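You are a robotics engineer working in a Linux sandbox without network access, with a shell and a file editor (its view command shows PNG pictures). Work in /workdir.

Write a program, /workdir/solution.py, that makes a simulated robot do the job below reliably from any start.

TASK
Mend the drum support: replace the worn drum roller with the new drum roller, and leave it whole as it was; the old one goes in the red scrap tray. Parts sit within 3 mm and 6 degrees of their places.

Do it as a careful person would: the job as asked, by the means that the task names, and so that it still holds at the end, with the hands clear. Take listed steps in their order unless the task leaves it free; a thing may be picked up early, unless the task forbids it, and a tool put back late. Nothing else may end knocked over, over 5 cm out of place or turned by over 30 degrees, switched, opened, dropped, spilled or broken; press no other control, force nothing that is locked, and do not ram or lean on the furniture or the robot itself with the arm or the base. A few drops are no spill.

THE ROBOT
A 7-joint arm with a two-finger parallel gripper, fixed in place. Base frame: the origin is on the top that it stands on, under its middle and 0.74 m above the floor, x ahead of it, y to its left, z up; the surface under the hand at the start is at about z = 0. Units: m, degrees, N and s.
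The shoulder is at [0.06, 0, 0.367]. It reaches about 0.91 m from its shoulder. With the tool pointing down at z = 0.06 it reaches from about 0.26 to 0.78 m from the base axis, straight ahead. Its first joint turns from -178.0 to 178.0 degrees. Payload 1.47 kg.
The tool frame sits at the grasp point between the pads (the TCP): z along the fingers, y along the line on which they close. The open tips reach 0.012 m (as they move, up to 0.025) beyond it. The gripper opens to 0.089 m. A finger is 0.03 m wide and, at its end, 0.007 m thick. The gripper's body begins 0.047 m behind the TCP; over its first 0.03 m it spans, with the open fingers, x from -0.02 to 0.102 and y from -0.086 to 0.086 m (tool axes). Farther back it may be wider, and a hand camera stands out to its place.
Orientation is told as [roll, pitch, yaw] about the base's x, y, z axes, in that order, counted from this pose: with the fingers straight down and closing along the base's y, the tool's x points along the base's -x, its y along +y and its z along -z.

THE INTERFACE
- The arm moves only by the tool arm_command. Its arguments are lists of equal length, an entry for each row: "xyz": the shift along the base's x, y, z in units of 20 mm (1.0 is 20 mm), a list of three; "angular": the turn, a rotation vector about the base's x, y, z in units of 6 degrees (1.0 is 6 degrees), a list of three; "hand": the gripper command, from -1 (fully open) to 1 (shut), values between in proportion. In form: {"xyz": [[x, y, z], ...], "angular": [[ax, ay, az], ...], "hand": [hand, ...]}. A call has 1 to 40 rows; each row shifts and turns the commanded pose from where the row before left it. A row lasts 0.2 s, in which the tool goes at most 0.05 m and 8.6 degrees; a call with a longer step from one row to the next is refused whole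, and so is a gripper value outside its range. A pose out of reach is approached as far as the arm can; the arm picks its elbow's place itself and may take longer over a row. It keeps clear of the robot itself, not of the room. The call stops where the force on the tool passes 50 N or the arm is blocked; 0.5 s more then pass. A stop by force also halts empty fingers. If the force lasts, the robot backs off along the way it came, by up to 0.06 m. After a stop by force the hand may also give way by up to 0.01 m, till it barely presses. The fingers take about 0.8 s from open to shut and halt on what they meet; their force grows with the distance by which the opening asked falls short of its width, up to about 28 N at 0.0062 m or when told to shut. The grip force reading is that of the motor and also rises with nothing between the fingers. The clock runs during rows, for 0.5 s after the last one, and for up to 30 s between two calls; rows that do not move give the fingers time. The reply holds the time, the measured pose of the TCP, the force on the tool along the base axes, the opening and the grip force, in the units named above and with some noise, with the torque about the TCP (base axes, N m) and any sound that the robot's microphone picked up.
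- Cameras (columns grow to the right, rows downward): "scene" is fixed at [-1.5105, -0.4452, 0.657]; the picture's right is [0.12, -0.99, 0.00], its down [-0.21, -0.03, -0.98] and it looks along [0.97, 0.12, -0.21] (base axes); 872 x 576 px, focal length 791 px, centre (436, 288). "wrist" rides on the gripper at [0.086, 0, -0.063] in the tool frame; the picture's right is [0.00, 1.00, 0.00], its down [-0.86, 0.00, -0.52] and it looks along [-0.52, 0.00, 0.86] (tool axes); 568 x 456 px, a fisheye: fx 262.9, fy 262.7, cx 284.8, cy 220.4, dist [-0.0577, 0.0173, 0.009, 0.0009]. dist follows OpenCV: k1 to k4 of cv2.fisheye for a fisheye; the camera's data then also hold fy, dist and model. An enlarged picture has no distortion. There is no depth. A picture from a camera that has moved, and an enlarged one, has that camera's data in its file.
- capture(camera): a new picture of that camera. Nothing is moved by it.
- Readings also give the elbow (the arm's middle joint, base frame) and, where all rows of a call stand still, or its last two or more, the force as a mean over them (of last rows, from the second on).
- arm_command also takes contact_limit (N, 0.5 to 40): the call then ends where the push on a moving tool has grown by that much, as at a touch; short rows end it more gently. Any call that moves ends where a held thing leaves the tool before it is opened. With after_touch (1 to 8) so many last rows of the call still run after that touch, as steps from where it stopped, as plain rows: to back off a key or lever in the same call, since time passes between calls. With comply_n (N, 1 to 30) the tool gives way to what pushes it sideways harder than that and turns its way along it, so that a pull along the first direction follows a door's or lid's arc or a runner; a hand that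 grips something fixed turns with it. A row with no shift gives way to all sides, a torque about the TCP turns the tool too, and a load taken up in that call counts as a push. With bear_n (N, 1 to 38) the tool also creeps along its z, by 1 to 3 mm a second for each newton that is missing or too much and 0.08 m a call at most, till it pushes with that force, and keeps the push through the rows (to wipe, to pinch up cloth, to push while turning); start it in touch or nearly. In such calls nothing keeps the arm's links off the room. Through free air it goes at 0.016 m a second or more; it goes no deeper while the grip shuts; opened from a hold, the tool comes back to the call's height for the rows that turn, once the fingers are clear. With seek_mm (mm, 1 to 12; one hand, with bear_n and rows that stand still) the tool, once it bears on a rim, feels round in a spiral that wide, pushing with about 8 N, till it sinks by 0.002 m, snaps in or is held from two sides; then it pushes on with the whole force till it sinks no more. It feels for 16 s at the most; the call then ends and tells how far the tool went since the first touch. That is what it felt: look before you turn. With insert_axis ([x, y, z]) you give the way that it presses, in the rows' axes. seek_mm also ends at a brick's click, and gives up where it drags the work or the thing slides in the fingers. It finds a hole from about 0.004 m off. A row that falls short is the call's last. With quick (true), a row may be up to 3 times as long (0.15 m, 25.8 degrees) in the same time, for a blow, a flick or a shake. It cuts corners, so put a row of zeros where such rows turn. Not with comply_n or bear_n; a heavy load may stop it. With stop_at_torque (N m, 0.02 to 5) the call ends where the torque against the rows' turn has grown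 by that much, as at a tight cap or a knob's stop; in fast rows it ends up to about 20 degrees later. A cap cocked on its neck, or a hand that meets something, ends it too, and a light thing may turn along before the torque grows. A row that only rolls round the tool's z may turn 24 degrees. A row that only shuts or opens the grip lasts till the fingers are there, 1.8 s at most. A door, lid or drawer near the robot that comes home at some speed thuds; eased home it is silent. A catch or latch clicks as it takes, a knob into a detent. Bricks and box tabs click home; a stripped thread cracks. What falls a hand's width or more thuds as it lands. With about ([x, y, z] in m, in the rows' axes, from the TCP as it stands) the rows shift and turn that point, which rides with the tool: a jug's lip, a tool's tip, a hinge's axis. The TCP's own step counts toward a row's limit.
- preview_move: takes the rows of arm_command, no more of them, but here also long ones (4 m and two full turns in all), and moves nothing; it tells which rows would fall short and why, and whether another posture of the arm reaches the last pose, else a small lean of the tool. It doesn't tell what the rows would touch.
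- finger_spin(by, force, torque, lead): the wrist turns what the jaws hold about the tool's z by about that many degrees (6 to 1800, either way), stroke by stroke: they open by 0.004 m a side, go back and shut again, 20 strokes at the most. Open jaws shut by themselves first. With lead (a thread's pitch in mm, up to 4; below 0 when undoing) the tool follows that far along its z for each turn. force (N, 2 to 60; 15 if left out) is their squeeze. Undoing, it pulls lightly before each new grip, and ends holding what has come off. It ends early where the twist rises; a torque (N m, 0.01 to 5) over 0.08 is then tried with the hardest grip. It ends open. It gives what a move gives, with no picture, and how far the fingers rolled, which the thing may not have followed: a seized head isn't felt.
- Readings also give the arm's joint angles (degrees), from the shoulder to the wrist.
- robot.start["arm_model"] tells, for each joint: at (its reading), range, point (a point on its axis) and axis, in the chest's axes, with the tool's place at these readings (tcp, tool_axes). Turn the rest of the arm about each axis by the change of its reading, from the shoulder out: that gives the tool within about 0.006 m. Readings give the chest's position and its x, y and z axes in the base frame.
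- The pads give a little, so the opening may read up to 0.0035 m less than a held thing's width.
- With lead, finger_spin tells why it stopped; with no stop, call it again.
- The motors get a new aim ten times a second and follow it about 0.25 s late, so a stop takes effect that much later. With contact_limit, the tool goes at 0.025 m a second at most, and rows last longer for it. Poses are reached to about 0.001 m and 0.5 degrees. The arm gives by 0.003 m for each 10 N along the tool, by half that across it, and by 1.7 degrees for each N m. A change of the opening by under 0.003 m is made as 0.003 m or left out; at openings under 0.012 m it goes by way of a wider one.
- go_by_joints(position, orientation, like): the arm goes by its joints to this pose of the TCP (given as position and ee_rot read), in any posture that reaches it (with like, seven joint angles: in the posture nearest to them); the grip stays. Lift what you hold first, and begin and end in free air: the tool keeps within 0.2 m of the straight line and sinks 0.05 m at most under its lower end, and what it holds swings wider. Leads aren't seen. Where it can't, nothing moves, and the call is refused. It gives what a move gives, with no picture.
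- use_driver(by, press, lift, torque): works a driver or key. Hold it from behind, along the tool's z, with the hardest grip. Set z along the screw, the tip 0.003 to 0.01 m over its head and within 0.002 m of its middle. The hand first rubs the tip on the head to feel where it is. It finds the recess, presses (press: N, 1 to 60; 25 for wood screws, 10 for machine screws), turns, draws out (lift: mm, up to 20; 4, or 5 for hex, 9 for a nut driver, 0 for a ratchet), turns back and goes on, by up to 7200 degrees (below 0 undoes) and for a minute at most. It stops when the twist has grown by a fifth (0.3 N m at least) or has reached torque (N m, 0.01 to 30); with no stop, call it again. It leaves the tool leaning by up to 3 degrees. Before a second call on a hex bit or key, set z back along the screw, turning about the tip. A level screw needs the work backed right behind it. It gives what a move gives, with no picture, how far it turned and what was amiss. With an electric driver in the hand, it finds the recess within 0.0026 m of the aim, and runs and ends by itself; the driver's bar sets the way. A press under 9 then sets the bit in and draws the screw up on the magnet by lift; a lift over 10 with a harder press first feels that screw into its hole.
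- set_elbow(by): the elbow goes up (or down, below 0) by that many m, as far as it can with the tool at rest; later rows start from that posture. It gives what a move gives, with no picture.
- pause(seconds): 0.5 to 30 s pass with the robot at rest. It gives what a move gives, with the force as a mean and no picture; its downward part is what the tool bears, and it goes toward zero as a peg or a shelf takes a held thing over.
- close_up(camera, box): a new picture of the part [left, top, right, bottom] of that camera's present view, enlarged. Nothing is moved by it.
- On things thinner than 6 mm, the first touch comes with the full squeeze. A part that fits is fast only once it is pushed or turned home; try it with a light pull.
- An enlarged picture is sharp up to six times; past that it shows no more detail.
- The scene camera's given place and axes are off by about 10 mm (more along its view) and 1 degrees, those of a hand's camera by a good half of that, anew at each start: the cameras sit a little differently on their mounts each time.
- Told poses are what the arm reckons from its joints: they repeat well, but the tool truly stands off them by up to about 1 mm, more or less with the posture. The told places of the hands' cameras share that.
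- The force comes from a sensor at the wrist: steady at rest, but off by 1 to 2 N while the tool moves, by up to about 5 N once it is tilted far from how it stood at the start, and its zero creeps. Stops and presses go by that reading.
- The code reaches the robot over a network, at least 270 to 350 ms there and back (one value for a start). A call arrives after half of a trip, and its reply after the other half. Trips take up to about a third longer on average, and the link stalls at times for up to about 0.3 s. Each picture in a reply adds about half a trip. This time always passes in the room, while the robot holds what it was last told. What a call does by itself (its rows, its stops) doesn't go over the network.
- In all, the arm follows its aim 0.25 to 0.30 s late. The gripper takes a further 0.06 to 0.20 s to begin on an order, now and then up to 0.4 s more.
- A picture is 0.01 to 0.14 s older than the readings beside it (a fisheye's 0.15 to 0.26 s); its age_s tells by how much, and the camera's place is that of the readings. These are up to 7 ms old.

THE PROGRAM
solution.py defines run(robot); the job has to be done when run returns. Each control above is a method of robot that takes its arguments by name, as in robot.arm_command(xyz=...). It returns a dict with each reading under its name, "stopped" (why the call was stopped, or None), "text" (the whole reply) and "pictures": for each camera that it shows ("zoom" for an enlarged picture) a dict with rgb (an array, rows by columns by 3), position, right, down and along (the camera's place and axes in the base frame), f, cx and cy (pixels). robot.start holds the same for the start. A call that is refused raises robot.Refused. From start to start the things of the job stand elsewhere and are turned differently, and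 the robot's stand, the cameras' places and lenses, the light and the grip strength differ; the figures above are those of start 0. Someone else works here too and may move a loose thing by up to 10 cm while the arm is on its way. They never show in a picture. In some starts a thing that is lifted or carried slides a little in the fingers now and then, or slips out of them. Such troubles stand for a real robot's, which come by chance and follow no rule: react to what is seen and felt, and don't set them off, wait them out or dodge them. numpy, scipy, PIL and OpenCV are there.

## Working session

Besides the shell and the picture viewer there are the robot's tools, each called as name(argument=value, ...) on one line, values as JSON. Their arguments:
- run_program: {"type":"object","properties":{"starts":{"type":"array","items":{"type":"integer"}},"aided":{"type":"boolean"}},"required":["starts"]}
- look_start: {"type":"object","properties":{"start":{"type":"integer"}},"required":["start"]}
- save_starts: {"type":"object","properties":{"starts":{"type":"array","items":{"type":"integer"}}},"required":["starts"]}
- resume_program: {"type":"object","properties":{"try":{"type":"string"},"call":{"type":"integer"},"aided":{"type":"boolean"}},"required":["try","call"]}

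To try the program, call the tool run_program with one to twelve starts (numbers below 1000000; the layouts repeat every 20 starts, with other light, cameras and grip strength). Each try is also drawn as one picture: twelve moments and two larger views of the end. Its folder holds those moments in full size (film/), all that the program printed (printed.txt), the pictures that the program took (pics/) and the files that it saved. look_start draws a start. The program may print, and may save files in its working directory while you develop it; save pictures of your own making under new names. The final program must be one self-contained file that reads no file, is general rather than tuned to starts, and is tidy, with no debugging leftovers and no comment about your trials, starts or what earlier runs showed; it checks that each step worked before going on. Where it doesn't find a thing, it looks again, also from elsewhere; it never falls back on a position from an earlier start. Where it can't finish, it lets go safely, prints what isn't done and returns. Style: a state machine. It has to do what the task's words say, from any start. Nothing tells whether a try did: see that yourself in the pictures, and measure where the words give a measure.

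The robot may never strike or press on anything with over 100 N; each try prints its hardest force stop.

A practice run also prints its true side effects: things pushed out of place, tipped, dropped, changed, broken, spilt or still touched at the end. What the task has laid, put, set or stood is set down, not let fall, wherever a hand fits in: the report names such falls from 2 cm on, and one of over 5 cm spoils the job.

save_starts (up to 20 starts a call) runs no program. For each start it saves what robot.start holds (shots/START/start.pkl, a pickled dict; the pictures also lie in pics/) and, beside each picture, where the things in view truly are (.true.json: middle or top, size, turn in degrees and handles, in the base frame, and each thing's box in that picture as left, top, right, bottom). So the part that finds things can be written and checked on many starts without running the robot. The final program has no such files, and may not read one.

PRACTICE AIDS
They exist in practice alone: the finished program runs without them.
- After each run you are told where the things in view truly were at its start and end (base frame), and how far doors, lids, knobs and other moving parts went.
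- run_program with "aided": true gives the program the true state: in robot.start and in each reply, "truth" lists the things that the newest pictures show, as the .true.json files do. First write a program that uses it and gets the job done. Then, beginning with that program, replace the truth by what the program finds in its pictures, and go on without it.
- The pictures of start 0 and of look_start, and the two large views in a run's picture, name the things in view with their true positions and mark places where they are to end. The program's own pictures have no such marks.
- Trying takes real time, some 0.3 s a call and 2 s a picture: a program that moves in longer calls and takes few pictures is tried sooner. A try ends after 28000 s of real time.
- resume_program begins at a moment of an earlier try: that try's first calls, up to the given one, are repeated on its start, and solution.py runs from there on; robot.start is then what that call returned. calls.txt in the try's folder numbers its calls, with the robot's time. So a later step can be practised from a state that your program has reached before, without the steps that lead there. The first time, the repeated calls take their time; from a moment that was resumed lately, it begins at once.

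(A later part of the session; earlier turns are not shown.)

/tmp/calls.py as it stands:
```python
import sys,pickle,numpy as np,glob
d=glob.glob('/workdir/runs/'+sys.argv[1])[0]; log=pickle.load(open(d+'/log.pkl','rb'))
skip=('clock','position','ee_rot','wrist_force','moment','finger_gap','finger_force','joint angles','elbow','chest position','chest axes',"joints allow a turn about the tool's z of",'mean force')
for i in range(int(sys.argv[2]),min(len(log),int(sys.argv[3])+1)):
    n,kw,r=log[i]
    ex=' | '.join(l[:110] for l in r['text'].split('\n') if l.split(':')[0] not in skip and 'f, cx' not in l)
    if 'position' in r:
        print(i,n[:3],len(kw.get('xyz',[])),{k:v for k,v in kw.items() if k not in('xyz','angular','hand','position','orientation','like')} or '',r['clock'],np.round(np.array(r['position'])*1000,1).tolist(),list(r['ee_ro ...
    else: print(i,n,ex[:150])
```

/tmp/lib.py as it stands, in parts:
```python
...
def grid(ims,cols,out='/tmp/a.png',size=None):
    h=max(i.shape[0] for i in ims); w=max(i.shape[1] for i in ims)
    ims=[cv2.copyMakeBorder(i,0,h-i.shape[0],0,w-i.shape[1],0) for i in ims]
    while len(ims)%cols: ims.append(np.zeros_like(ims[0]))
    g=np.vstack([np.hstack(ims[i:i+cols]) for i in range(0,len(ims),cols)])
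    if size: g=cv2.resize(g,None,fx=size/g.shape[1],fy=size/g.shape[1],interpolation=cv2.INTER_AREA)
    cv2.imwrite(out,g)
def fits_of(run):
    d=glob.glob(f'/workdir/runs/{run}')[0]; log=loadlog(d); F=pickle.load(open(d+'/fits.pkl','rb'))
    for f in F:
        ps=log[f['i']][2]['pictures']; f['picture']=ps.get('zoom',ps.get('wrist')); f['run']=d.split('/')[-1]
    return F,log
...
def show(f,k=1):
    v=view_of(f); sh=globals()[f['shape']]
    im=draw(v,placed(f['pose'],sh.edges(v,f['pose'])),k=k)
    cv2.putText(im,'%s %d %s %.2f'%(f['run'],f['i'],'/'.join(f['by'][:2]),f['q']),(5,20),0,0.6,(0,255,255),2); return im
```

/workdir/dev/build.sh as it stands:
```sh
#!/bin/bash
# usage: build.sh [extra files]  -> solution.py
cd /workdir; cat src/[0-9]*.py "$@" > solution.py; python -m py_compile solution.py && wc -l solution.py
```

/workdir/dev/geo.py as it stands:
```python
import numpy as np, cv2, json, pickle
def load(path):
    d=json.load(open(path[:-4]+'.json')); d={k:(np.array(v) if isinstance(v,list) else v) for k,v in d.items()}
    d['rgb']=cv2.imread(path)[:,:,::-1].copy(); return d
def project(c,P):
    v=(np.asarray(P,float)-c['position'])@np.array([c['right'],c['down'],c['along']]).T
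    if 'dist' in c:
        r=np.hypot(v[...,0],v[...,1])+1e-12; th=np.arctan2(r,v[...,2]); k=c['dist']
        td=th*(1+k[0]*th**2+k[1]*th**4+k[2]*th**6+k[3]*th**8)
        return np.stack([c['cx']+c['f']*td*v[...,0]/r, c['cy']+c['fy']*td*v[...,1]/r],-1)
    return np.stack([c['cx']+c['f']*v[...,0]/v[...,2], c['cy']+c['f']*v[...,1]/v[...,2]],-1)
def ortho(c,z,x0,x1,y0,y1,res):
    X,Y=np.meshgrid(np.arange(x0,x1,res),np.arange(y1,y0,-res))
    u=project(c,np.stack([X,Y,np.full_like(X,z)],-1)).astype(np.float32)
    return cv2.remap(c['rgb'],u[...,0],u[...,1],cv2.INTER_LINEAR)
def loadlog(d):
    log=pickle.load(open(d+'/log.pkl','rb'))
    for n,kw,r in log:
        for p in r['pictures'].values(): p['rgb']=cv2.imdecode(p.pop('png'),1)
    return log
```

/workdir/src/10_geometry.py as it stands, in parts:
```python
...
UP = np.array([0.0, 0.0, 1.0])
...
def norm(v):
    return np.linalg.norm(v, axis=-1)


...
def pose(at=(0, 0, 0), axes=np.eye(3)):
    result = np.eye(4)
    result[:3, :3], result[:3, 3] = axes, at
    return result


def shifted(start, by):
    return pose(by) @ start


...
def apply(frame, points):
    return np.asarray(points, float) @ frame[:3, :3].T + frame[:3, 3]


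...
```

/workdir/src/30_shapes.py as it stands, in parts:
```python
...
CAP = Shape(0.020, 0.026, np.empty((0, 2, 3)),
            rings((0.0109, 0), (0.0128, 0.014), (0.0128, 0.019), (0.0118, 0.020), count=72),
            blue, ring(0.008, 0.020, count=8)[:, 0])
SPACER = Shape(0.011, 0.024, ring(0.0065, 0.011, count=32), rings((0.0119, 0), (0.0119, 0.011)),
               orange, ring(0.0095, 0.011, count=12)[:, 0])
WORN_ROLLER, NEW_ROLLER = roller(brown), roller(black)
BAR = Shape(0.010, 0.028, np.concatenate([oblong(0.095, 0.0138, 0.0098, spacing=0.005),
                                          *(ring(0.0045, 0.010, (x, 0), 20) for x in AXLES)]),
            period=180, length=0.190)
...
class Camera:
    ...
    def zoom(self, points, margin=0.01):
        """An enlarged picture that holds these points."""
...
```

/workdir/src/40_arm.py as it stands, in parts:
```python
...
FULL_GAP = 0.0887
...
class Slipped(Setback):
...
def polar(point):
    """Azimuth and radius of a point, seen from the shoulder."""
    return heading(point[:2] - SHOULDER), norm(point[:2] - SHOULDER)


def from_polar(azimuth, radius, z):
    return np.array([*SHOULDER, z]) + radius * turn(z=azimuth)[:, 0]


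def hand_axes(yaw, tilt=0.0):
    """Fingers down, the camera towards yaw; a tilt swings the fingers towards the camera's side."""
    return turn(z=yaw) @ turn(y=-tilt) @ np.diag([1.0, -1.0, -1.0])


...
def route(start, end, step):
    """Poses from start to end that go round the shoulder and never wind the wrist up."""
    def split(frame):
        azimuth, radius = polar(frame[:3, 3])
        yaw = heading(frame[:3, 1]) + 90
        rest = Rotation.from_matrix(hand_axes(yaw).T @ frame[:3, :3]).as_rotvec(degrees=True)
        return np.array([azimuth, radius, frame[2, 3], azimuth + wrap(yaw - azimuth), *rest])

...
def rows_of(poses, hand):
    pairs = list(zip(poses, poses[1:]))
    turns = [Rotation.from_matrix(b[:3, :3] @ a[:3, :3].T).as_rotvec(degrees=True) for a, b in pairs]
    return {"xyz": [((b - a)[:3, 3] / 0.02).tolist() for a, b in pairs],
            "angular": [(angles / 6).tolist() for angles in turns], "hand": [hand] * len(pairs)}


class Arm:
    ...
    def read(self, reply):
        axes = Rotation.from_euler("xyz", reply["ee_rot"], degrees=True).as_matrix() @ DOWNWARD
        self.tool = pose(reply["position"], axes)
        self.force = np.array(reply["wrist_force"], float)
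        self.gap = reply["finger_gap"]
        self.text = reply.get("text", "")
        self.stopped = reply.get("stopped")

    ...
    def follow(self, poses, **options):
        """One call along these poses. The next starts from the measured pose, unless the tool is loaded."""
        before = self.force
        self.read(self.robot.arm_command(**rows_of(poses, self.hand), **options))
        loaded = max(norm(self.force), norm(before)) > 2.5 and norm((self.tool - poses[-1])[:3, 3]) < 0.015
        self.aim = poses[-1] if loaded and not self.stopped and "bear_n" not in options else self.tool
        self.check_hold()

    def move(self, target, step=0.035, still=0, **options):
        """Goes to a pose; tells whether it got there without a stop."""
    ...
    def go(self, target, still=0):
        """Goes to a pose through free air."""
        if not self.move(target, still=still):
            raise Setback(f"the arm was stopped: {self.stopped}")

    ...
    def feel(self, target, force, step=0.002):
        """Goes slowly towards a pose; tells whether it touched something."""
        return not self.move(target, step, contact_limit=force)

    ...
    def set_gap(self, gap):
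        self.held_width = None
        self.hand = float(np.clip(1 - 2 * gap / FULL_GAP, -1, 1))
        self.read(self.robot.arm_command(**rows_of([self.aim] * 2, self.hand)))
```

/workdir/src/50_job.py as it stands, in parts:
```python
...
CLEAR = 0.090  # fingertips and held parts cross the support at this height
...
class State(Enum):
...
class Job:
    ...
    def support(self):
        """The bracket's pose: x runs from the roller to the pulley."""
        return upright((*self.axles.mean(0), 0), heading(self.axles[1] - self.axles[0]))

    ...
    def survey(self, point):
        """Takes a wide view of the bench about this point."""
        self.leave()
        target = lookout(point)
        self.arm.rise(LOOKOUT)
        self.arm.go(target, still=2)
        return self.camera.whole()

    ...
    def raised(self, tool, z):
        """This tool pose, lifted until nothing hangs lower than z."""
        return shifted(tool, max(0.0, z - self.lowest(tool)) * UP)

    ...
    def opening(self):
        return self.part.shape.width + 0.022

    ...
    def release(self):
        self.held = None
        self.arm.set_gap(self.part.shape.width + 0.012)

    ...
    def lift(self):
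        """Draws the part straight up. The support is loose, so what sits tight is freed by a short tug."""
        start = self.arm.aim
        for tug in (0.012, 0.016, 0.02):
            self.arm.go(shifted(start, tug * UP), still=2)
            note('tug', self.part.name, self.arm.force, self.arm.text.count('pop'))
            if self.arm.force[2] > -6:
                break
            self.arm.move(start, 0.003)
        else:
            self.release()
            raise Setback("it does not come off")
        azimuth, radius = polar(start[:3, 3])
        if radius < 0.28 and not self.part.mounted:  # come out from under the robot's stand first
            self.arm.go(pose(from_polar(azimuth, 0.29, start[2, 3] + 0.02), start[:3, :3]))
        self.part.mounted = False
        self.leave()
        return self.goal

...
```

```bash
cd /workdir && python /tmp/calls.py 010_start28 203 227 | cut -c1-330; echo; python /tmp/calls.py 010_start29 201 209 | cut -c1-330; python - <<'E'
import pickle
log=pickle.load(open('/workdir/runs/010_start28/log.pkl','rb'))
for i in (205,209): print(log[i][2]['text'][:1500]); print(len(log[i][1]['xyz']))
E
```

```text
203 arm 2 {'contact_limit': 4} 330.2 [554.4, 216.1, 105.5] [0.7, -0.6, 177.2] F [-0.4, -0.1, -0.2] gap 0.0256 24.0  
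204 arm 10 {'contact_limit': 4} 333.0 [554.9, 215.6, 93.2] [0.7, -0.5, 177.2] F [-0.7, -0.3, 0.9] gap 0.0256 23.8  stopped in row 9: the force on the tool changed by as much as was asked; the commanded pose now lies on the ro
205 arm 12 {'contact_limit': 20} 336.0 [554.8, 215.4, 93.1] [0.7, -0.5, 177.2] F [-0.7, -0.3, 1.2] gap 0.0256 23.9  stopped in row 11: the force on the tool changed by as much as was asked; the commanded pose now lies on the r
206 arm 1  337.3 [554.6, 214.5, 92.8] [0.7, -0.5, 177.2] F [-0.5, -0.1, 0.1] gap 0.0381 0.1  
207 arm 1  338.7 [554.0, 215.0, 119.0] [0.7, -0.5, 177.2] F [-0.3, -0.2, -0.1] gap 0.0381 0.0  
208 arm 1  340.4 [554.1, 215.1, 118.9] [0.7, -0.5, 177.2] F [-0.3, -0.1, 0.2] gap 0.0 19.3  
209 arm 28 {'contact_limit': 38} 346.9 [555.7, 215.9, 106.5] [0.8, -0.6, 177.3] F [-13.1, -6.2, 29.6] gap 0.0 18.0  heard: snap
210 arm 3  348.4 [555.3, 215.3, 106.8] [0.6, -0.2, 177.2] F [-0.2, -0.9, 5.3] gap 0.0 19.2  
211 close_up 
212 arm 1  351.2 [555.0, 215.5, 106.7] [0.7, -0.1, 177.1] F [-0.6, -0.3, 0.2] gap 0.048 0.1  
213 arm 7  353.5 [554.1, 215.0, 315.0] [0.5, -0.5, 177.1] F [-0.4, -0.3, 0.6] gap 0.048 0.0  
214 arm 7  355.8 [535.7, 206.2, 328.9] [-0.2, 13.0, -156.6] F [-0.4, -0.2, 0.3] gap 0.048 0.1  
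215 capture taken
216 close_up 
217 preview_move every row is in reach
218 arm 5  359.6 [554.4, 216.4, 328.8] [0.1, 0.3, 177.2] F [-0.4, -0.4, 0.0] gap 0.048 0.1  
219 arm 8  362.1 [554.2, 215.0, 119.9] [0.0, 0.0, 177.3] F [-0.5, -0.3, 0.2] gap 0.048 0.1  
220 close_up 
221 arm 1  363.9 [554.3, 215.0, 119.1] [0.0, 0.0, 177.3] F [-0.5, -0.1, -0.1] gap 0.048 0.1  
222 arm 7 {'contact_limit': 6} 366.2 [555.0, 214.9, 91.7] [0.0, 0.0, 177.3] F [-0.4, 0.2, 0.2] gap 0.048 0.0  
223 arm 1  367.7 [555.1, 215.4, 92.1] [-0.1, 0.0, 177.3] F [-0.2, 1.3, 0.4] gap 0.0256 24.2  
224 arm 3  369.2 [552.6, 214.6, 97.7] [0.1, -0.3, 177.4] F [-2.9, -0.7, -14.0] gap 0.0256 23.5  
225 arm 4  370.9 [554.9, 215.0, 92.3] [0.0, 0.0, 177.3] F [-5.1, -1.5, -3.4] gap 0.0256 24.1  
226 arm 3  372.5 [551.8, 214.6, 101.6] [0.0, -0.3, 177.3] F [-3.4, 0.7, -15.0] gap 0.0256 23.8  
227 arm 6  374.7 [555.5, 214.4, 92.5] [0.0, 0.1, 177.3] F [-4.2, -3.0, -2.2] gap 0.0256 23.6  

201 arm 2 {'bear_n': 6, 'seek_mm': 3, 'insert_axis': [0, 0, -1]} 346.7 [428.4, 217.7, 93.8] [-0.4, -0.6, 177.9] F [-0.5, 0.4, 0.9] gap 0.0257 27.9  the tool went since the first touch: [0.0002, -0.0008, 0.0001] | stopped in row 2: it sank and bears again, or is held from two sides; the commanded pose is now the measured o
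202 arm 12 {'contact_limit': 20} 349.5 [428.6, 218.0, 93.8] [-0.4, -0.6, 177.8] F [-0.9, -0.5, 2.2] gap 0.0257 27.7  stopped in row 9: the force on the tool changed by as much as was asked; the commanded pose now lies on the ro
203 arm 1  350.8 [428.5, 218.0, 93.6] [-0.4, -0.6, 177.8] F [0.0, 0.2, -0.1] gap 0.0381 0.0  
204 arm 1  351.9 [427.5, 217.8, 119.0] [-0.4, -0.6, 177.8] F [-0.2, -0.1, 0.0] gap 0.0381 0.1  
205 arm 1  353.4 [428.3, 217.8, 119.4] [-0.4, -0.6, 177.8] F [-0.1, 0.2, 0.1] gap 0.0 22.2  
206 arm 28 {'contact_limit': 38} 360.0 [428.3, 217.9, 106.9] [-0.4, -0.6, 177.8] F [-1.4, -0.7, 3.8] gap 0.0 21.8  heard: snap | stopped in row 28: the force on the tool changed by as much as was asked; the commanded pose now lies on the r
207 arm 3  361.5 [428.2, 217.9, 117.9] [-0.4, -0.6, 177.8] F [-0.1, 0.2, 0.2] gap 0.0 22.8  
208 close_up 
209 arm 1  364.0 [428.2, 218.0, 117.8] [-0.4, -0.6, 177.8] F [0.1, 0.1, 0.1] gap 0.0479 0.1  
clock: 336.0
position: [0.5548, 0.2154, 0.0931]
ee_rot: [0.7, -0.5, 177.2]
wrist_force: [-0.7, -0.3, 1.2]
moment: [0.01, -0.07, 0.0]
finger_gap: 0.0256
finger_force: 23.9
joint angles: [5.0, 36.4, 19.5, 110.4, -19.9, 37.2, 40.0]
elbow: [0.271, 0.036, 0.5729]
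joints allow a turn about the tool's z of: [180.0, -240.0]
chest position: [-0.0, 0.0001, 0.367]
chest axes: [[1.0, 0.0, 0.0], [0.0, 1.0, 0.0], [0.0, 0.0, 1.0]]
stopped in row 11: the force on the tool changed by as much as was asked; the commanded pose now lies on the row's line, as far along as the tool got
12
clock: 346.9
position: [0.5557, 0.2159, 0.1065]
ee_rot: [0.8, -0.6, 177.3]
wrist_force: [-13.1, -6.2, 29.6]
moment: [-0.18, 0.39, 0.04]
finger_gap: 0.0
finger_force: 18.0
joint angles: [4.8, 35.0, 20.0, 110.1, -18.9, 39.1, 39.2]
elbow: [0.266, 0.0349, 0.579]
joints allow a turn about the tool's z of: [180.0, -240.0]
chest position: [-0.0002, 0.0, 0.367]
chest axes: [[1.0, 0.0, 0.0006], [0.0, 1.0, 0.0002], [-0.0006, -0.0002, 1.0]]
heard: snap
28
```

```bash
cd /workdir && cat > /tmp/t.py <<'E'
exec(open('/tmp/lib.py').read())
ims=[]
for run in ('010_start28','010_start24'):
    F,log=fits_of(run)
    ch=[f for f in F if f['by'][1]=='check' and f['shape']=='CAP']
    f=ch[-1]; print(run,f['i'],(np.linalg.inv(f['guess'])@f['pose'])[:3,3],f['q']); ims.append(show(f))
grid(ims,2,size=1200)
E
python /tmp/t.py; grep -h ' check cap\| pin cap' runs/010_start28/notes.txt runs/010_start24/notes.txt
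```

```text
010_start28 211 [ 0.00225226 -0.00064027  0.00229948] 0.23226596147586137
010_start24 243 [0.00374245 0.00064701 0.00289222] 0.23417977186349725
30 check cap of the roller's axle [0.6, -1.9, 0.7] [0.0, -0.0, -0.0] 0.9958
48 check cap of the pulley's axle [0.2, -0.1, 1.0] [0.0, -0.0, -0.0] 0.9771
200 pin cap of the pulley's axle [-0.0, 0.1, 0.4] [0.0, 0.0, 0.0] 0.9376
212 check cap of the pulley's axle [11.3, 0.9, 2.3] [0.0, 0.0, 0.0] 0.2323
32 check cap of the roller's axle [0.4, -0.3, 0.7] [0.0, 0.0, 0.0] 0.9776
50 check cap of the pulley's axle [-0.2, -0.0, 0.5] [-0.0, -0.0, -0.0] 0.9362
211 pin cap of the pulley's axle [-0.1, -0.1, 0.3] [0.0, 0.0, 0.0] 0.9667
220 check cap of the pulley's axle [0.6, -0.1, 0.8] [0.0, 0.0, -0.0] 0.8163
232 pin cap of the roller's axle [0.1, 0.2, 0.4] [0.0, 0.0, 0.0] 0.9621
244 check cap of the roller's axle [12.7, 3.6, 2.9] [0.0, 0.0, 0.0] 0.2342
```

View /tmp/a.png

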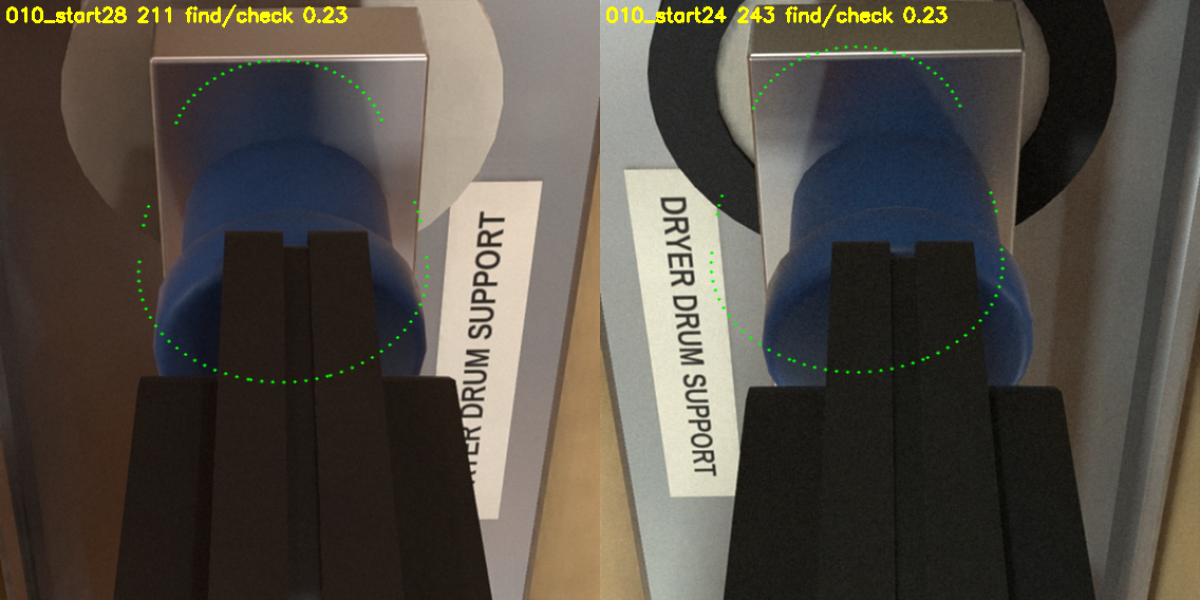

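```bash
cd /workdir && sed -i 's/norm((self.tool - poses\[-1\])\[:3, 3\]) < 0.015/norm((self.tool - poses[-1])[:3, 3]) < 0.03/' src/40_arm.py && cat > dev/exp_pull.py <<'E'

class Job(Job):
    def slow_pull(s):
        start=s.arm.aim; fs=[]
        for k in range(1,13):
            s.arm.go(shifted(start,(0.002+0.0015*k)*UP),still=2)
            if 'pop' in s.arm.text: fs.append('pop'); break
            fs.append(round(-s.arm.force[2],1))
        s.arm.move(start,0.003)
        return fs
    def lift(s):
        start=s.arm.aim
        a=s.slow_pull(); print('pull1',*a,'grip',REC.log[-1][2]['finger_force'])
        if a[-1]=='pop':
            s.release(); s.arm.go(s.raised(s.arm.aim, CLEAR + 0.005)); s.arm.set_gap(0)
            s.arm.feel(shifted(s.arm.aim,-0.02*UP),4); top=s.arm.aim; fs=[]
            for k in range(1,16):
                s.arm.go(shifted(top,-(0.002+0.0015*k)*UP),still=2)
                if 'snap' in s.arm.text: fs.append('snap'); break
                fs.append(round(s.arm.force[2],1))
            print('push',*fs[-3:])
            s.arm.go(shifted(top,0.012*UP)); s.arm.set_gap(s.opening()); s.arm.go(start,still=1); s.arm.set_gap(0)
            a=s.slow_pull(); print('pull2',*a)
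        s.release(); s.steps.clear(); return State.RETIRE
E
dev/build.sh dev/hook.py dev/exp_pull.py
```

```text
1169 solution.py
```

run_program(starts=[23,24,28,2,31], aided=true)

```text
start 23: the program ran to its end; ended at 91 s after 56 calls; force stops 0; side effects: none; picture: runs/011_start23/film.png
truly, at the start (base frame, m): support bracket middle [0.447, 0.16, 0.037], turned -153.0 degrees; new drum roller middle [0.684, 0.421, 0.016], turned -134.0 degrees; idler pulley middle [0.38, 0.126, 0.028], turned -153.0 degrees; keeper bar middle [0.447, 0.16, 0.057], turned -153.0 degrees; axle cap middle [0.513, 0.194, 0.073], turned -153.0 degrees; axle cap middle [0.38, 0.126, 0.073], turned -153.0 degrees; worn drum roller middle [0.513, 0.194, 0.028], turned -153.0 degrees; red scrap tray top [0.283, -0.009, 0.004], turned -141.0 degrees; drum support leaflet middle [0.701, -0.006, 0.133], turned -133.0 degrees; scrap tray middle [0.283, -0.009, 0.015], turned -141.0 degrees
truly, at the end (base frame, m): support bracket middle [0.448, 0.161, 0.037], turned -153.0 degrees; new drum roller middle [0.684, 0.421, 0.016], turned -134.0 degrees; idler pulley middle [0.381, 0.126, 0.028], turned -153.0 degrees; keeper bar middle [0.448, 0.16, 0.057], turned -153.0 degrees; axle cap middle [0.515, 0.195, 0.073], turned -153.0 degrees; axle cap middle [0.382, 0.126, 0.073], turned -153.0 degrees; worn drum roller middle [0.515, 0.195, 0.028], turned -153.0 degrees; drum support leaflet middle [0.701, -0.006, 0.133], turned -133.0 degrees; spares tray middle [0.692, 0.343, 0.007], turned -134.0 degrees; scrap tray middle [0.283, -0.009, 0.015], turned -141.0 degrees
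truly, parts that move: brown mailing carton back top flap turns from 90 (shut) to 0 (open) degrees: 0 at the start, 0 to 0 on the way, 0 at the end; brown mailing carton back wall turns from 90 (shut) to 0 (open) degrees: 178 at the start, 178 to 178 on the way, 178 at the end; brown mailing carton right bottom flap turns from 90 (shut) to 0 (open) degrees: -0 at the start, -0 to -0 on the way, -0 at the end; brown mailing carton back bottom flap turns from 90 (shut) to 0 (open) degrees: 0 at the start, 0 to 0 on the way, 0 at the end
pull1 6.7 11.0 11.1 11.8 12.0 12.5 pop grip 28.1
push 18.2 20.3 snap
pull2 6.8 10.2 11.6 11.9 14.4 14.7 15.2 15.5 15.3 15.4 15.9 15.9

start 24: the program ran to its end; ended at 99 s after 58 calls; force stops 0; side effects: none; picture: runs/011_start24/film.png
truly, at the start (base frame, m): support bracket middle [0.457, 0.272, 0.037], turned -135.0 degrees; new drum roller middle [0.684, 0.484, 0.016], turned -137.0 degrees; idler pulley middle [0.404, 0.22, 0.028], turned -135.0 degrees; keeper bar middle [0.457, 0.272, 0.057], turned -135.0 degrees; axle cap middle [0.511, 0.325, 0.073], turned -135.0 degrees; axle cap middle [0.404, 0.22, 0.073], turned -135.0 degrees; worn drum roller middle [0.511, 0.325, 0.028], turned -135.0 degrees; red scrap tray top [0.253, 0.023, 0.004], turned -116.0 degrees; drum support leaflet middle [0.703, 0.068, 0.133], turned -134.0 degrees; scrap tray middle [0.253, 0.023, 0.015], turned -116.0 degrees
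truly, at the end (base frame, m): support bracket middle [0.458, 0.272, 0.037], turned -136.0 degrees; new drum roller middle [0.684, 0.484, 0.016], turned -137.0 degrees; idler pulley middle [0.404, 0.22, 0.028], turned -136.0 degrees; keeper bar middle [0.457, 0.272, 0.057], turned -136.0 degrees; axle cap middle [0.511, 0.325, 0.073], turned -135.0 degrees; axle cap middle [0.404, 0.22, 0.073], turned -136.0 degrees; worn drum roller middle [0.511, 0.325, 0.028], turned -135.0 degrees; red scrap tray top [0.253, 0.023, 0.004], turned -116.0 degrees; spares tray middle [0.688, 0.406, 0.007], turned -137.0 degrees; drum support leaflet middle [0.703, 0.068, 0.133], turned -134.0 degrees
pull1 8.2 10.2 11.2 11.5 12.1 12.0 12.4 pop grip 26.6
push 17.1 20.9 snap
pull2 5.8 9.9 11.4 11.7 12.0 12.4 12.6 15.0 15.3 15.9 15.8 16.2

start 28: the program ran to its end; ended at 91 s after 53 calls; force stops 0; side effects: none; picture: runs/011_start28/film.png
truly, at the start (base frame, m): support bracket middle [0.481, 0.221, 0.037], turned -3.0 degrees; new drum roller middle [0.101, 0.24, 0.016], turned 6.0 degrees; idler pulley middle [0.556, 0.218, 0.028], turned -3.0 degrees; keeper bar middle [0.481, 0.221, 0.057], turned -3.0 degrees; axle cap middle [0.406, 0.225, 0.073], turned -3.0 degrees; axle cap middle [0.556, 0.218, 0.073], turned -3.0 degrees; worn drum roller middle [0.406, 0.225, 0.028], turned -3.0 degrees; red scrap tray top [0.703, 0.266, 0.004], turned -4.0 degrees; drum support leaflet middle [0.421, 0.571, 0.133], turned -4.0 degrees; spares tray middle [0.144, 0.306, 0.007], turned 6.0 degrees
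truly, at the end (base frame, m): support bracket middle [0.475, 0.22, 0.037], turned -2.0 degrees; new drum roller middle [0.101, 0.24, 0.016], turned 6.0 degrees; idler pulley middle [0.55, 0.217, 0.028], turned -2.0 degrees; keeper bar middle [0.475, 0.22, 0.057], turned -2.0 degrees; axle cap middle [0.4, 0.223, 0.073], turned -2.0 degrees; axle cap middle [0.55, 0.217, 0.073], turned -2.0 degrees; worn drum roller middle [0.4, 0.223, 0.028], turned -2.0 degrees; red scrap tray top [0.703, 0.266, 0.004], turned -4.0 degrees; spares tray middle [0.144, 0.306, 0.007], turned 6.0 degrees; drum support leaflet middle [0.421, 0.571, 0.133], turned -4.0 degrees; scrap tray middle [0.703, 0.266, 0.015], turned -4.0 degrees
truly, parts that move: brown mailing carton back wall turns from 90 (shut) to 0 (open) degrees: 178 at the start, 178 to 178 on the way, 178 at the end; brown mailing carton right bottom flap turns from 90 (shut) to 0 (open) degrees: -0 at the start, -0 to -0 on the way, -0 at the end; brown mailing carton back bottom flap turns from 90 (shut) to 0 (open) degrees: 0 at the start, 0 to 0 on the way, 0 at the end
pull1 9.2 11.0 pop grip 24.2
push 21.5 24.0 snap
pull2 8.6 11.1 14.5 14.9 15.1 15.1 14.8 15.1 15.1 15.2 15.4 15.2

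start 2: the program ran to its end; ended at 97 s after 62 calls; force stops 0; side effects: none; picture: runs/011_start2/film.png
truly, at the start (base frame, m): support bracket middle [0.466, -0.167, 0.037], turned 176.0 degrees; new drum roller middle [0.837, -0.181, 0.016], turned -175.0 degrees; idler pulley middle [0.391, -0.162, 0.028], turned 176.0 degrees; keeper bar middle [0.466, -0.167, 0.057], turned 176.0 degrees; axle cap middle [0.541, -0.172, 0.073], turned 176.0 degrees; axle cap middle [0.391, -0.162, 0.073], turned 176.0 degrees; worn drum roller middle [0.541, -0.172, 0.028], turned 176.0 degrees; red scrap tray top [0.194, -0.212, 0.004], turned 172.0 degrees
truly, at the end (base frame, m): support bracket middle [0.466, -0.167, 0.037], turned 176.0 degrees; new drum roller middle [0.837, -0.181, 0.016], turned -175.0 degrees; idler pulley middle [0.391, -0.162, 0.028], turned 176.0 degrees; keeper bar middle [0.467, -0.167, 0.057], turned 176.0 degrees; axle cap middle [0.541, -0.171, 0.073], turned 177.0 degrees; axle cap middle [0.391, -0.162, 0.073], turned 176.0 degrees; worn drum roller middle [0.541, -0.171, 0.028], turned 176.0 degrees; red scrap tray top [0.194, -0.212, 0.004], turned 172.0 degrees; spares tray middle [0.792, -0.245, 0.007], turned -175.0 degrees; drum support leaflet middle [0.52, -0.513, 0.133], turned -176.0 degrees; scrap tray middle [0.194, -0.212, 0.015], turned 172.0 degrees
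pull1 8.2 10.2 11.6 11.9 12.3 pop grip 27.5
push 20.1 22.2 snap
pull2 5.3 7.6 11.4 11.7 12.3 12.3 12.6 14.6 15.1 15.2 15.8 15.7

start 31: the program ran to its end; ended at 89 s after 52 calls; force stops 0; side effects: none; picture: runs/011_start31/film.png
truly, at the start (base frame, m): support bracket middle [0.508, -0.042, 0.037], turned 151.0 degrees; new drum roller middle [0.841, -0.036, 0.016], turned -178.0 degrees; idler pulley middle [0.443, -0.006, 0.028], turned 151.0 degrees; keeper bar middle [0.508, -0.042, 0.057], turned 151.0 degrees; axle spacer middle [0.574, -0.079, 0.046], turned 151.0 degrees; axle spacer middle [0.443, -0.006, 0.046], turned 151.0 degrees; axle cap middle [0.574, -0.079, 0.073], turned 151.0 degrees; axle cap middle [0.443, -0.006, 0.073], turned 151.0 degrees; worn drum roller middle [0.574, -0.079, 0.028], turned 151.0 degrees; red scrap tray top [0.269, -0.051, 0.004], turned 178.0 degrees; scrap tray middle [0.269, -0.051, 0.015], turned 178.0 degrees
truly, at the end (base frame, m): support bracket middle [0.509, -0.043, 0.037], turned 151.0 degrees; new drum roller middle [0.841, -0.036, 0.016], turned -178.0 degrees; idler pulley middle [0.443, -0.006, 0.028], turned 151.0 degrees; keeper bar middle [0.508, -0.043, 0.057], turned 151.0 degrees; axle spacer middle [0.574, -0.079, 0.046], turned 151.0 degrees; axle spacer middle [0.443, -0.006, 0.046], turned 151.0 degrees; axle cap middle [0.574, -0.08, 0.073], turned 151.0 degrees; axle cap middle [0.443, -0.006, 0.073], turned 151.0 degrees; worn drum roller middle [0.574, -0.079, 0.028], turned 151.0 degrees; red scrap tray top [0.269, -0.051, 0.004], turned 178.0 degrees; drum support leaflet middle [0.539, -0.367, 0.133], turned -178.0 degrees; spares tray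 middle [0.793, -0.097, 0.007], turned -178.0 degrees; scrap tray middle [0.269, -0.051, 0.015], turned 178.0 degrees
pull1 6.3 9.9 11.1 pop grip 27.6
push 13.0 16.5 snap
pull2 6.1 10.1 10.1 10.9 11.4 11.6 11.7 14.8 14.8 15.5 15.0 15.8
```

```bash
cd /workdir && cat > dev/exp_pull.py <<'E'

class Job(Job):
    def lift(s):
        start=s.arm.aim
        s.arm.go(shifted(start,0.016*UP),still=2); print('pull1','pop' in s.arm.text,s.arm.force)
        s.arm.move(start,0.003)
        s.release(); s.arm.go(s.raised(s.arm.aim, CLEAR + 0.005)); s.arm.set_gap(0)
        s.arm.feel(shifted(s.arm.aim,-0.035*UP),36); print('snap' in s.arm.text)
        s.arm.go(shifted(start,0.028*UP)); s.arm.set_gap(s.opening()); s.arm.go(start,still=1); s.arm.set_gap(0)
        for h in (0.025,0.035,0.048):
            s.arm.follow([start,shifted(start,h*UP),shifted(start,h*UP)]); print(h,'pop' in s.arm.text,s.arm.force,s.arm.gap,s.arm.stopped,(s.arm.tool-start)[:3,3].round(4))
            if 'pop' in s.arm.text: break
            s.arm.move(start,0.003)
        s.arm.move(shifted(start,0.005*UP),0.003,contact_limit=3)
        s.release(); s.steps.clear(); return State.RETIRE
E
dev/build.sh dev/hook.py dev/exp_pull.py
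```

```text
1160 solution.py
```

run_program(starts=[28,31], aided=true)

```text
start 28: the program ran to its end; ended at 73 s after 38 calls; force stops 0; side effects: none; picture: runs/012_start28/film.png
truly, at the start (base frame, m): support bracket middle [0.481, 0.221, 0.037], turned -3.0 degrees; new drum roller middle [0.101, 0.24, 0.016], turned 6.0 degrees; idler pulley middle [0.556, 0.218, 0.028], turned -3.0 degrees; keeper bar middle [0.481, 0.221, 0.057], turned -3.0 degrees; axle cap middle [0.406, 0.225, 0.073], turned -3.0 degrees; axle cap middle [0.556, 0.218, 0.073], turned -3.0 degrees; worn drum roller middle [0.406, 0.225, 0.028], turned -3.0 degrees; red scrap tray top [0.703, 0.266, 0.004], turned -4.0 degrees; drum support leaflet middle [0.421, 0.571, 0.133], turned -4.0 degrees; spares tray middle [0.144, 0.306, 0.007], turned 6.0 degrees
truly, at the end (base frame, m): support bracket middle [0.477, 0.222, 0.037], turned -2.0 degrees; new drum roller middle [0.101, 0.24, 0.016], turned 6.0 degrees; idler pulley middle [0.552, 0.219, 0.028], turned -2.0 degrees; keeper bar middle [0.476, 0.221, 0.057], turned -2.0 degrees; axle cap middle [0.402, 0.225, 0.073], turned 4.0 degrees; axle cap middle [0.552, 0.219, 0.073], turned -2.0 degrees; worn drum roller middle [0.402, 0.224, 0.028], turned -2.0 degrees; red scrap tray top [0.703, 0.266, 0.004], turned -4.0 degrees; spares tray middle [0.144, 0.306, 0.007], turned 6.0 degrees; drum support leaflet middle [0.421, 0.571, 0.133], turned -4.0 degrees; scrap tray middle [0.703, 0.266, 0.015], turned -4.0 degrees
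truly, parts that move: brown mailing carton back wall turns from 90 (shut) to 0 (open) degrees: 178 at the start, 178 to 178 on the way, 178 at the end; brown mailing carton right bottom flap turns from 90 (shut) to 0 (open) degrees: -0 at the start, -0 to -0 on the way, -0 at the end; brown mailing carton back bottom flap turns from 90 (shut) to 0 (open) degrees: 0 at the start, 0 to 0 on the way, 0 at the end
pull1 True [-0.1  0.2  0.1]
True
0.025 False [  2.4  -0.6 -15.4] 0.0256 None [-0.0011 -0.0018  0.024 ]
0.035 False [  1.9   0.  -14.8] 0.0256 None [-0.001  -0.0011  0.0344]
0.048 False [  0.5  -0.4 -15. ] 0.0256 None [-0.0012 -0.0012  0.0477]

start 31: the program ran to its end; ended at 74 s after 38 calls; force stops 0; side effects: none; picture: runs/012_start31/film.png
truly, at the start (base frame, m): support bracket middle [0.508, -0.042, 0.037], turned 151.0 degrees; new drum roller middle [0.841, -0.036, 0.016], turned -178.0 degrees; idler pulley middle [0.443, -0.006, 0.028], turned 151.0 degrees; keeper bar middle [0.508, -0.042, 0.057], turned 151.0 degrees; axle spacer middle [0.574, -0.079, 0.046], turned 151.0 degrees; axle spacer middle [0.443, -0.006, 0.046], turned 151.0 degrees; axle cap middle [0.574, -0.079, 0.073], turned 151.0 degrees; axle cap middle [0.443, -0.006, 0.073], turned 151.0 degrees; worn drum roller middle [0.574, -0.079, 0.028], turned 151.0 degrees; red scrap tray top [0.269, -0.051, 0.004], turned 178.0 degrees; scrap tray middle [0.269, -0.051, 0.015], turned 178.0 degrees
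truly, at the end (base frame, m): support bracket middle [0.513, -0.044, 0.037], turned 151.0 degrees; new drum roller middle [0.841, -0.036, 0.016], turned -178.0 degrees; idler pulley middle [0.447, -0.007, 0.028], turned 151.0 degrees; keeper bar middle [0.513, -0.044, 0.057], turned 151.0 degrees; axle spacer middle [0.578, -0.08, 0.046], turned 151.0 degrees; axle cap middle [0.579, -0.08, 0.073], turned 154.0 degrees; axle cap middle [0.447, -0.007, 0.073], turned 151.0 degrees; worn drum roller middle [0.578, -0.08, 0.028], turned 151.0 degrees; red scrap tray top [0.269, -0.051, 0.004], turned 178.0 degrees; drum support leaflet middle [0.539, -0.367, 0.133], turned -178.0 degrees; spares tray middle [0.793, -0.097, 0.007], turned -178.0 degrees; scrap tray middle [0.269, -0.051, 0.015], turned 178.0 degrees
pull1 True [ 0.1  0.  -0.2]
True
0.025 False [ -3.3   1.7 -16. ] 0.0256 None [-0.0068  0.0014  0.0183]
0.035 False [ -2.5   1.  -15.8] 0.0256 None [-0.0035  0.0008  0.0314]
0.048 False [  0.   -0.2 -14.1] 0.0256 None [-0.0008 -0.0013  0.0469]
```

```bash
cd /workdir && cat > /tmp/t.py <<'E'
import pickle,glob,numpy as np
for d in sorted(glob.glob('runs/0*_start*')):
    try: log=pickle.load(open(d+'/log.pkl','rb'))
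    except Exception as e: continue
    for i,(n,kw,r) in enumerate(log):
        if 'left the tool' in r['text']:
            print(d,i)
            k=0
            for j in range(i-4,i+1):
                n,kw,r=log[j]
                if 'position' in r: print('   ',j,len(kw.get('xyz',[])),r['clock'],r['position'],r['finger_gap'],r['finger_force'],[l[:70] for l in r['text'].split('\n') if l.startswith(('heard','stopped'))])
            try: print('   ',[l for l in open(d+'/notes.txt') if 'search' in l and int(l.split()[0])>i][0].strip())
            except Exception: pass
E
python /tmp/t.py
```

```text
runs/010_start23 125
    121 5 189.4 [0.6875, 0.4222, 0.0421] 0.08 0.1 []
    122 1 191.4 [0.6876, 0.4225, 0.0425] 0.0568 27.4 []
    123 3 192.8 [0.6877, 0.4223, 0.0535] 0.0568 27.7 []
    124 3 194.4 [0.6875, 0.4225, 0.1262] 0.0568 27.3 []
    125 13 196.6 [0.5679, 0.2694, 0.1264] 0.0 12.2 ['heard: thud', 'stopped in row 6: the held thing left the tool; the commanded pose is ']
    131 search 0.058 [625.6, 304.8, 7.2] [0.0, 0.0, 0.0] 0.7597
runs/010_start25 170
    166 1 266.1 [0.4085, 0.0327, 0.0625] 0.0502 0.0 []
    167 9 268.8 [0.4082, 0.0331, 0.0276] 0.0502 0.1 []
    168 1 270.3 [0.408, 0.0331, 0.0277] 0.0281 28.1 []
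    169 3 271.8 [0.4083, 0.0331, 0.0394] 0.0281 28.0 []
    170 3 273.4 [0.4075, 0.0326, 0.1174] 0.0 20.8 ['stopped in row 3: the held thing left the tool; the commanded pose is ']
    176 search 0.028 [408.1, 35.3, 0.2] [0.0, 0.0, 13.0] 0.9444
runs/010_start26 58
    54 9 84.8 [0.4658, -0.2377, 0.0781] 0.05 0.0 []
    55 1 86.3 [0.4659, -0.2377, 0.0783] 0.0281 26.5 []
    56 3 87.8 [0.4652, -0.2382, 0.0907] 0.0281 27.3 []
    57 1 88.9 [0.4652, -0.2384, 0.1167] 0.0281 26.8 []
    58 6 90.6 [0.5227, -0.1347, 0.1156] 0.0 22.3 ['stopped in row 4: the held thing left the tool; the commanded pose is ']
    64 search 0.028 [509.7, -163.5, 0.4] [0.0, 0.0, -10.3] 0.9365
runs/010_start30 23
    19 1 35.8 [0.4393, 0.3235, 0.0911] 0.0256 27.9 []
    20 3 37.3 [0.4389, 0.3243, 0.103] 0.0256 27.6 ['heard: pop']
    21 1 38.4 [0.4385, 0.3245, 0.1181] 0.0256 28.1 []
    22 4 40.1 [0.366, 0.4179, 0.1175] 0.0256 2.4 []
    23 4 41.1 [0.3655, 0.4184, 0.1106] 0.0 17.3 ['stopped in row 1: the held thing left the tool; the commanded pose is ']
    30 search 0.026 [720.7, 72.4, 44.0] [0.0, 0.0, 0.0] 1
runs/010_start30 39
    35 4 61.8 [0.7332, 0.0744, 0.2185] 0.049 1.4 ['stopped in row 3: the force on the tool passed its limit at 75 N (the ']
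    36 1 62.9 [0.7335, 0.0745, 0.2185] 0.049 1.5 []
    38 4 64.9 [0.7383, 0.0744, 0.2186] 0.0493 2.6 ['stopped in row 3: the force on the tool passed its limit at 61 N (the ']
    39 1 67.0 [0.7374, 0.0758, 0.2204] 0.0457 16.6 ['stopped in row 1: the held thing left the tool; the commanded pose is ']
runs/010_start31 57
    53 1 85.0 [0.508, -0.0425, 0.1123] 0.0499 0.0 []
    54 9 87.7 [0.5067, -0.0437, 0.0787] 0.0499 0.1 []
    55 1 89.5 [0.5068, -0.0432, 0.0787] 0.0282 27.4 []
    56 3 90.9 [0.5069, -0.0433, 0.0895] 0.0282 28.3 []
    57 1 92.5 [0.5067, -0.0441, 0.1165] 0.0 22.5 ['stopped in row 1: the held thing left the tool; the commanded pose is ']
    63 search 0.028 [454.6, -130.7, 0.4] [0.0, 0.0, -35.7] 0.9888
runs/010_start31 194
    190 9 329.8 [0.6339, 0.1925, 0.027] 0.0499 0.2 []
    191 1 331.3 [0.6339, 0.1915, 0.027] 0.0282 28.1 []
    192 3 332.9 [0.6342, 0.1922, 0.0389] 0.0282 27.8 []
    193 3 334.4 [0.6336, 0.1913, 0.1177] 0.0282 28.2 []
    194 10 336.2 [0.5896, 0.0697, 0.1342] 0.0 22.2 ['heard: thud', 'stopped in row 5: the held thing left the tool; the commanded pose is ']
    200 search 0.028 [613.1, 119.8, -0.6] [0.0, 0.0, -34.0] 0.8651
```

View /workdir/runs/010_start26/film.png

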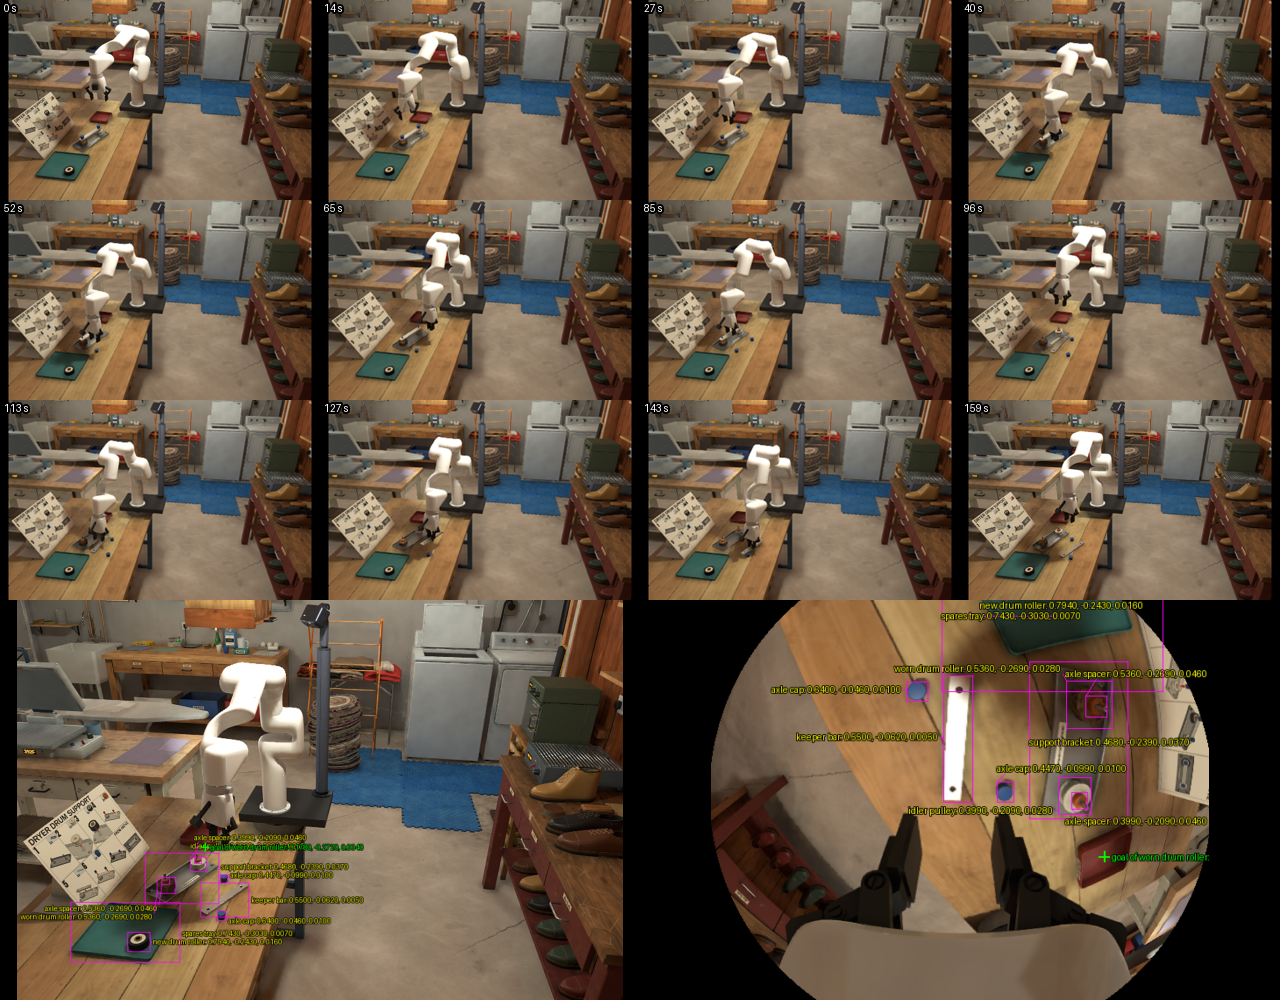

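```bash
cd /workdir && python - <<'E'
import json,glob,pickle
print(open(glob.glob('shots/0/pics/*wrist*.true.json')[0]).read()[:900])
s=pickle.load(open('shots/0/start.pkl','rb'))
print([ (j['range']) for j in s['arm_model']['joints']] if 'joints' in s['arm_model'] else s['arm_model'].keys())
log=pickle.load(open('runs/012_start28/log.pkl','rb'))
print([t for t in log[4][2].get('truth',[])][:3])
E
head -12 runs/010_start30/calls.txt | cut -c1-150; sed -n 28,40p runs/010_start30/calls.txt | cut -c1-150
```

```text
{"time_s": 0.0, "things": [{"name": "support bracket", "centre": [0.355, 0.234, 0.037], "size": [0.25, 0.1, 0.074], "yaw": 15.0, "tilt": 0, "foot_top_z": [0.0, 0.074], "box": [134, 64, 245, 210]}, {"name": "new drum roller", "centre": [0.01, 0.243, 0.016], "size": [0.058, 0.058, 0.024], "yaw": -6.0, "tilt": 0, "foot_top_z": [0.004, 0.028], "box": [158, -60, 214, -15]}, {"name": "idler pulley", "centre": [0.427, 0.254, 0.028], "size": [0.054, 0.054, 0.024], "yaw": 15.0, "tilt": 0, "foot_top_z": [0.016, 0.04], "box": [187, 167, 220, 199]}, {"name": "keeper bar", "centre": [0.355, 0.234, 0.057], "size": [0.19, 0.028, 0.01], "yaw": 15.0, "tilt": 0, "foot_top_z": [0.052, 0.062], "box": [144, 89, 217, 204]}, {"name": "axle cap", "centre": [0.282, 0.215, 0.073], "size": [0.026, 0.026, 0.02], "yaw": 15.0, "tilt": 0, "foot_top_z": [0.063, 0.083], "box": [150, 102, 172, 122]}, {"name": "axle cap",
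dict_keys(['at', 'range', 'point', 'axis', 'slides', 'tcp', 'tool_axes'])
[{'name': 'support bracket', 'centre': [0.481, 0.221, 0.037], 'size': [0.25, 0.1, 0.074], 'yaw': -3.0, 'tilt': 0, 'foot_top_z': [0.0, 0.074]}, {'name': 'new drum roller', 'centre': [0.101, 0.24, 0.016], 'size': [0.058, 0.058, 0.024], 'yaw': 6.0, 'tilt': 0, 'foot_top_z': [0.004, 0.028]}, {'name': 'idler pulley', 'centre': [0.556, 0.218, 0.028], 'size': [0.054, 0.054, 0.024], 'yaw': -3.0, 'tilt': 0, 'foot_top_z': [0.016, 0.04]}]
1 1.6 s arm_command
2 5.6 s go_by_joints
3 7.2 s arm_command
4 7.7 s capture
5 9.9 s arm_command
6 10.2 s close_up
7 13.8 s arm_command
8 14.2 s close_up
9 19.7 s arm_command
10 20.3 s close_up
11 23.9 s arm_command
12 24.4 s close_up
28 50.2 s capture
29 50.8 s close_up
30 51.7 s preview_move
31 56.1 s arm_command
32 58.2 s arm_command
33 59.8 s arm_command
34 60.3 s preview_move
35 61.8 s arm_command
36 62.9 s arm_command
37 63.3 s preview_move
38 64.9 s arm_command
39 67.0 s arm_command
40 67.4 s preview_move
```

```bash
cd /workdir && python - <<'E'
import pickle
s=pickle.load(open('shots/0/start.pkl','rb')); print(s['arm_model']['range'])
E
cat > dev/exp_drop.py <<'E'

class Job(Job):
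    def park(s):
        rng=np.random.default_rng(int(abs(s.arm.tool[0,3]*1e7+s.arm.tool[1,3]*1e8))%2**31)
        spot=s.support()@pose((s.part.axles[0]*0.15-0.075 if len(s.part.axles)==1 else 0,-0.13,0))
        over=shifted(s.arm.aim,(*(spot-s.arm.aim)[:2,3],0))
        poses=route(s.arm.aim,over,0.035); k=int(rng.integers(0,len(poses)))
        poses=[poses[0]]+poses+[poses[-1]]*2
        rows=rows_of(poses,s.arm.hand); h=float(1-2*(s.part.shape.width+0.004)/FULL_GAP)
        rows['hand']=[s.arm.hand]*max(0,k-1)+[h]*(len(poses)-1-max(0,k-1))
        s.arm.held_width=None; s.held=None
        s.arm.read(s.robot.arm_command(**rows)); s.arm.aim=s.arm.tool; s.arm.hand=h
        s.arm.set_gap(FULL_GAP)
        pt=apply(s.support(),(0,-0.08,0)); s.survey(pt)
        key={CAP:'axle cap',BAR:'keeper bar',SPACER:'axle spacer',WORN_ROLLER:'worn drum roller'}[s.part.shape]
        ts=[t for t in REC.log[-1][2]['truth'] if t['name']==key and not(t['tilt']==0 and s.part.shape in(CAP,SPACER) and norm(np.array(t['centre'][:2])-s.axles[1])<0.004 and t['centre'][2]>0.03 and s.part.axles==(0,))]
        ts=[t for t in ts if all(norm(np.array(t['centre'])-o)>0.004 for o in SEEN)]
        for t in ts[-1:]:
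            c=np.array(t['centre']); SEEN.append(c); REC.tag=dict(t,shape=key)
            print(key,k,apply(np.linalg.inv(s.support()),c).round(3),'tilt',t['tilt'],'yaw',t['yaw'])
            box=c+np.array(list(itertools.product((-1,1),repeat=3)))*(0.07 if s.part.shape is BAR else s.part.shape.width/2)
            s.camera.zoom(box,0.02)
            if 0.25<polar(c)[1]<0.7 and c[2]>-0.01:
                az,r=polar(c); s.survey(from_polar(az+np.degrees(0.09/r),r,0)); s.camera.zoom(box,0.02)
                if apply(np.linalg.inv(s.support()),c)[1]<0.1:
                    s.arm.go(pose((*c[:2],0.125 if c[2]>0.02 or apply(np.linalg.inv(s.support()),c)[1]>-0.11 else 0.075),hand_axes(s.yaw)),still=2); s.camera.zoom(box,0.012)
            REC.tag=None
        if not ts: print(key,k,'not seen')
        s.part.lost=True; s.steps.popleft()
        if len(s.steps)==5: s.steps.clear()
        return State.NEXT_STEP
    scrap=park
    def recover(s,state,trouble):
        print(state,str(trouble)[:60]); s.steps.clear(); return State.RETIRE if state is not State.RETIRE else None
    def locate(s):
        s.tray=pose((2,0,0)); s.goal=State.PARK
        return super().locate()
SEEN=[]
E
sed -i 's/for tug in (0.012, 0.016, 0.02):/for tug in (0.016, 0.025, 0.04):/' src/50_job.py
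dev/build.sh dev/hook.py dev/exp_drop.py
```

```text
[[-175.0, 175.0], [-116.0, 118.0], [-175.0, 175.0], [-3.0, 181.0], [-175.0, 175.0], [-95.0, 178.0], [-175.0, 175.0]]
1183 solution.py
```

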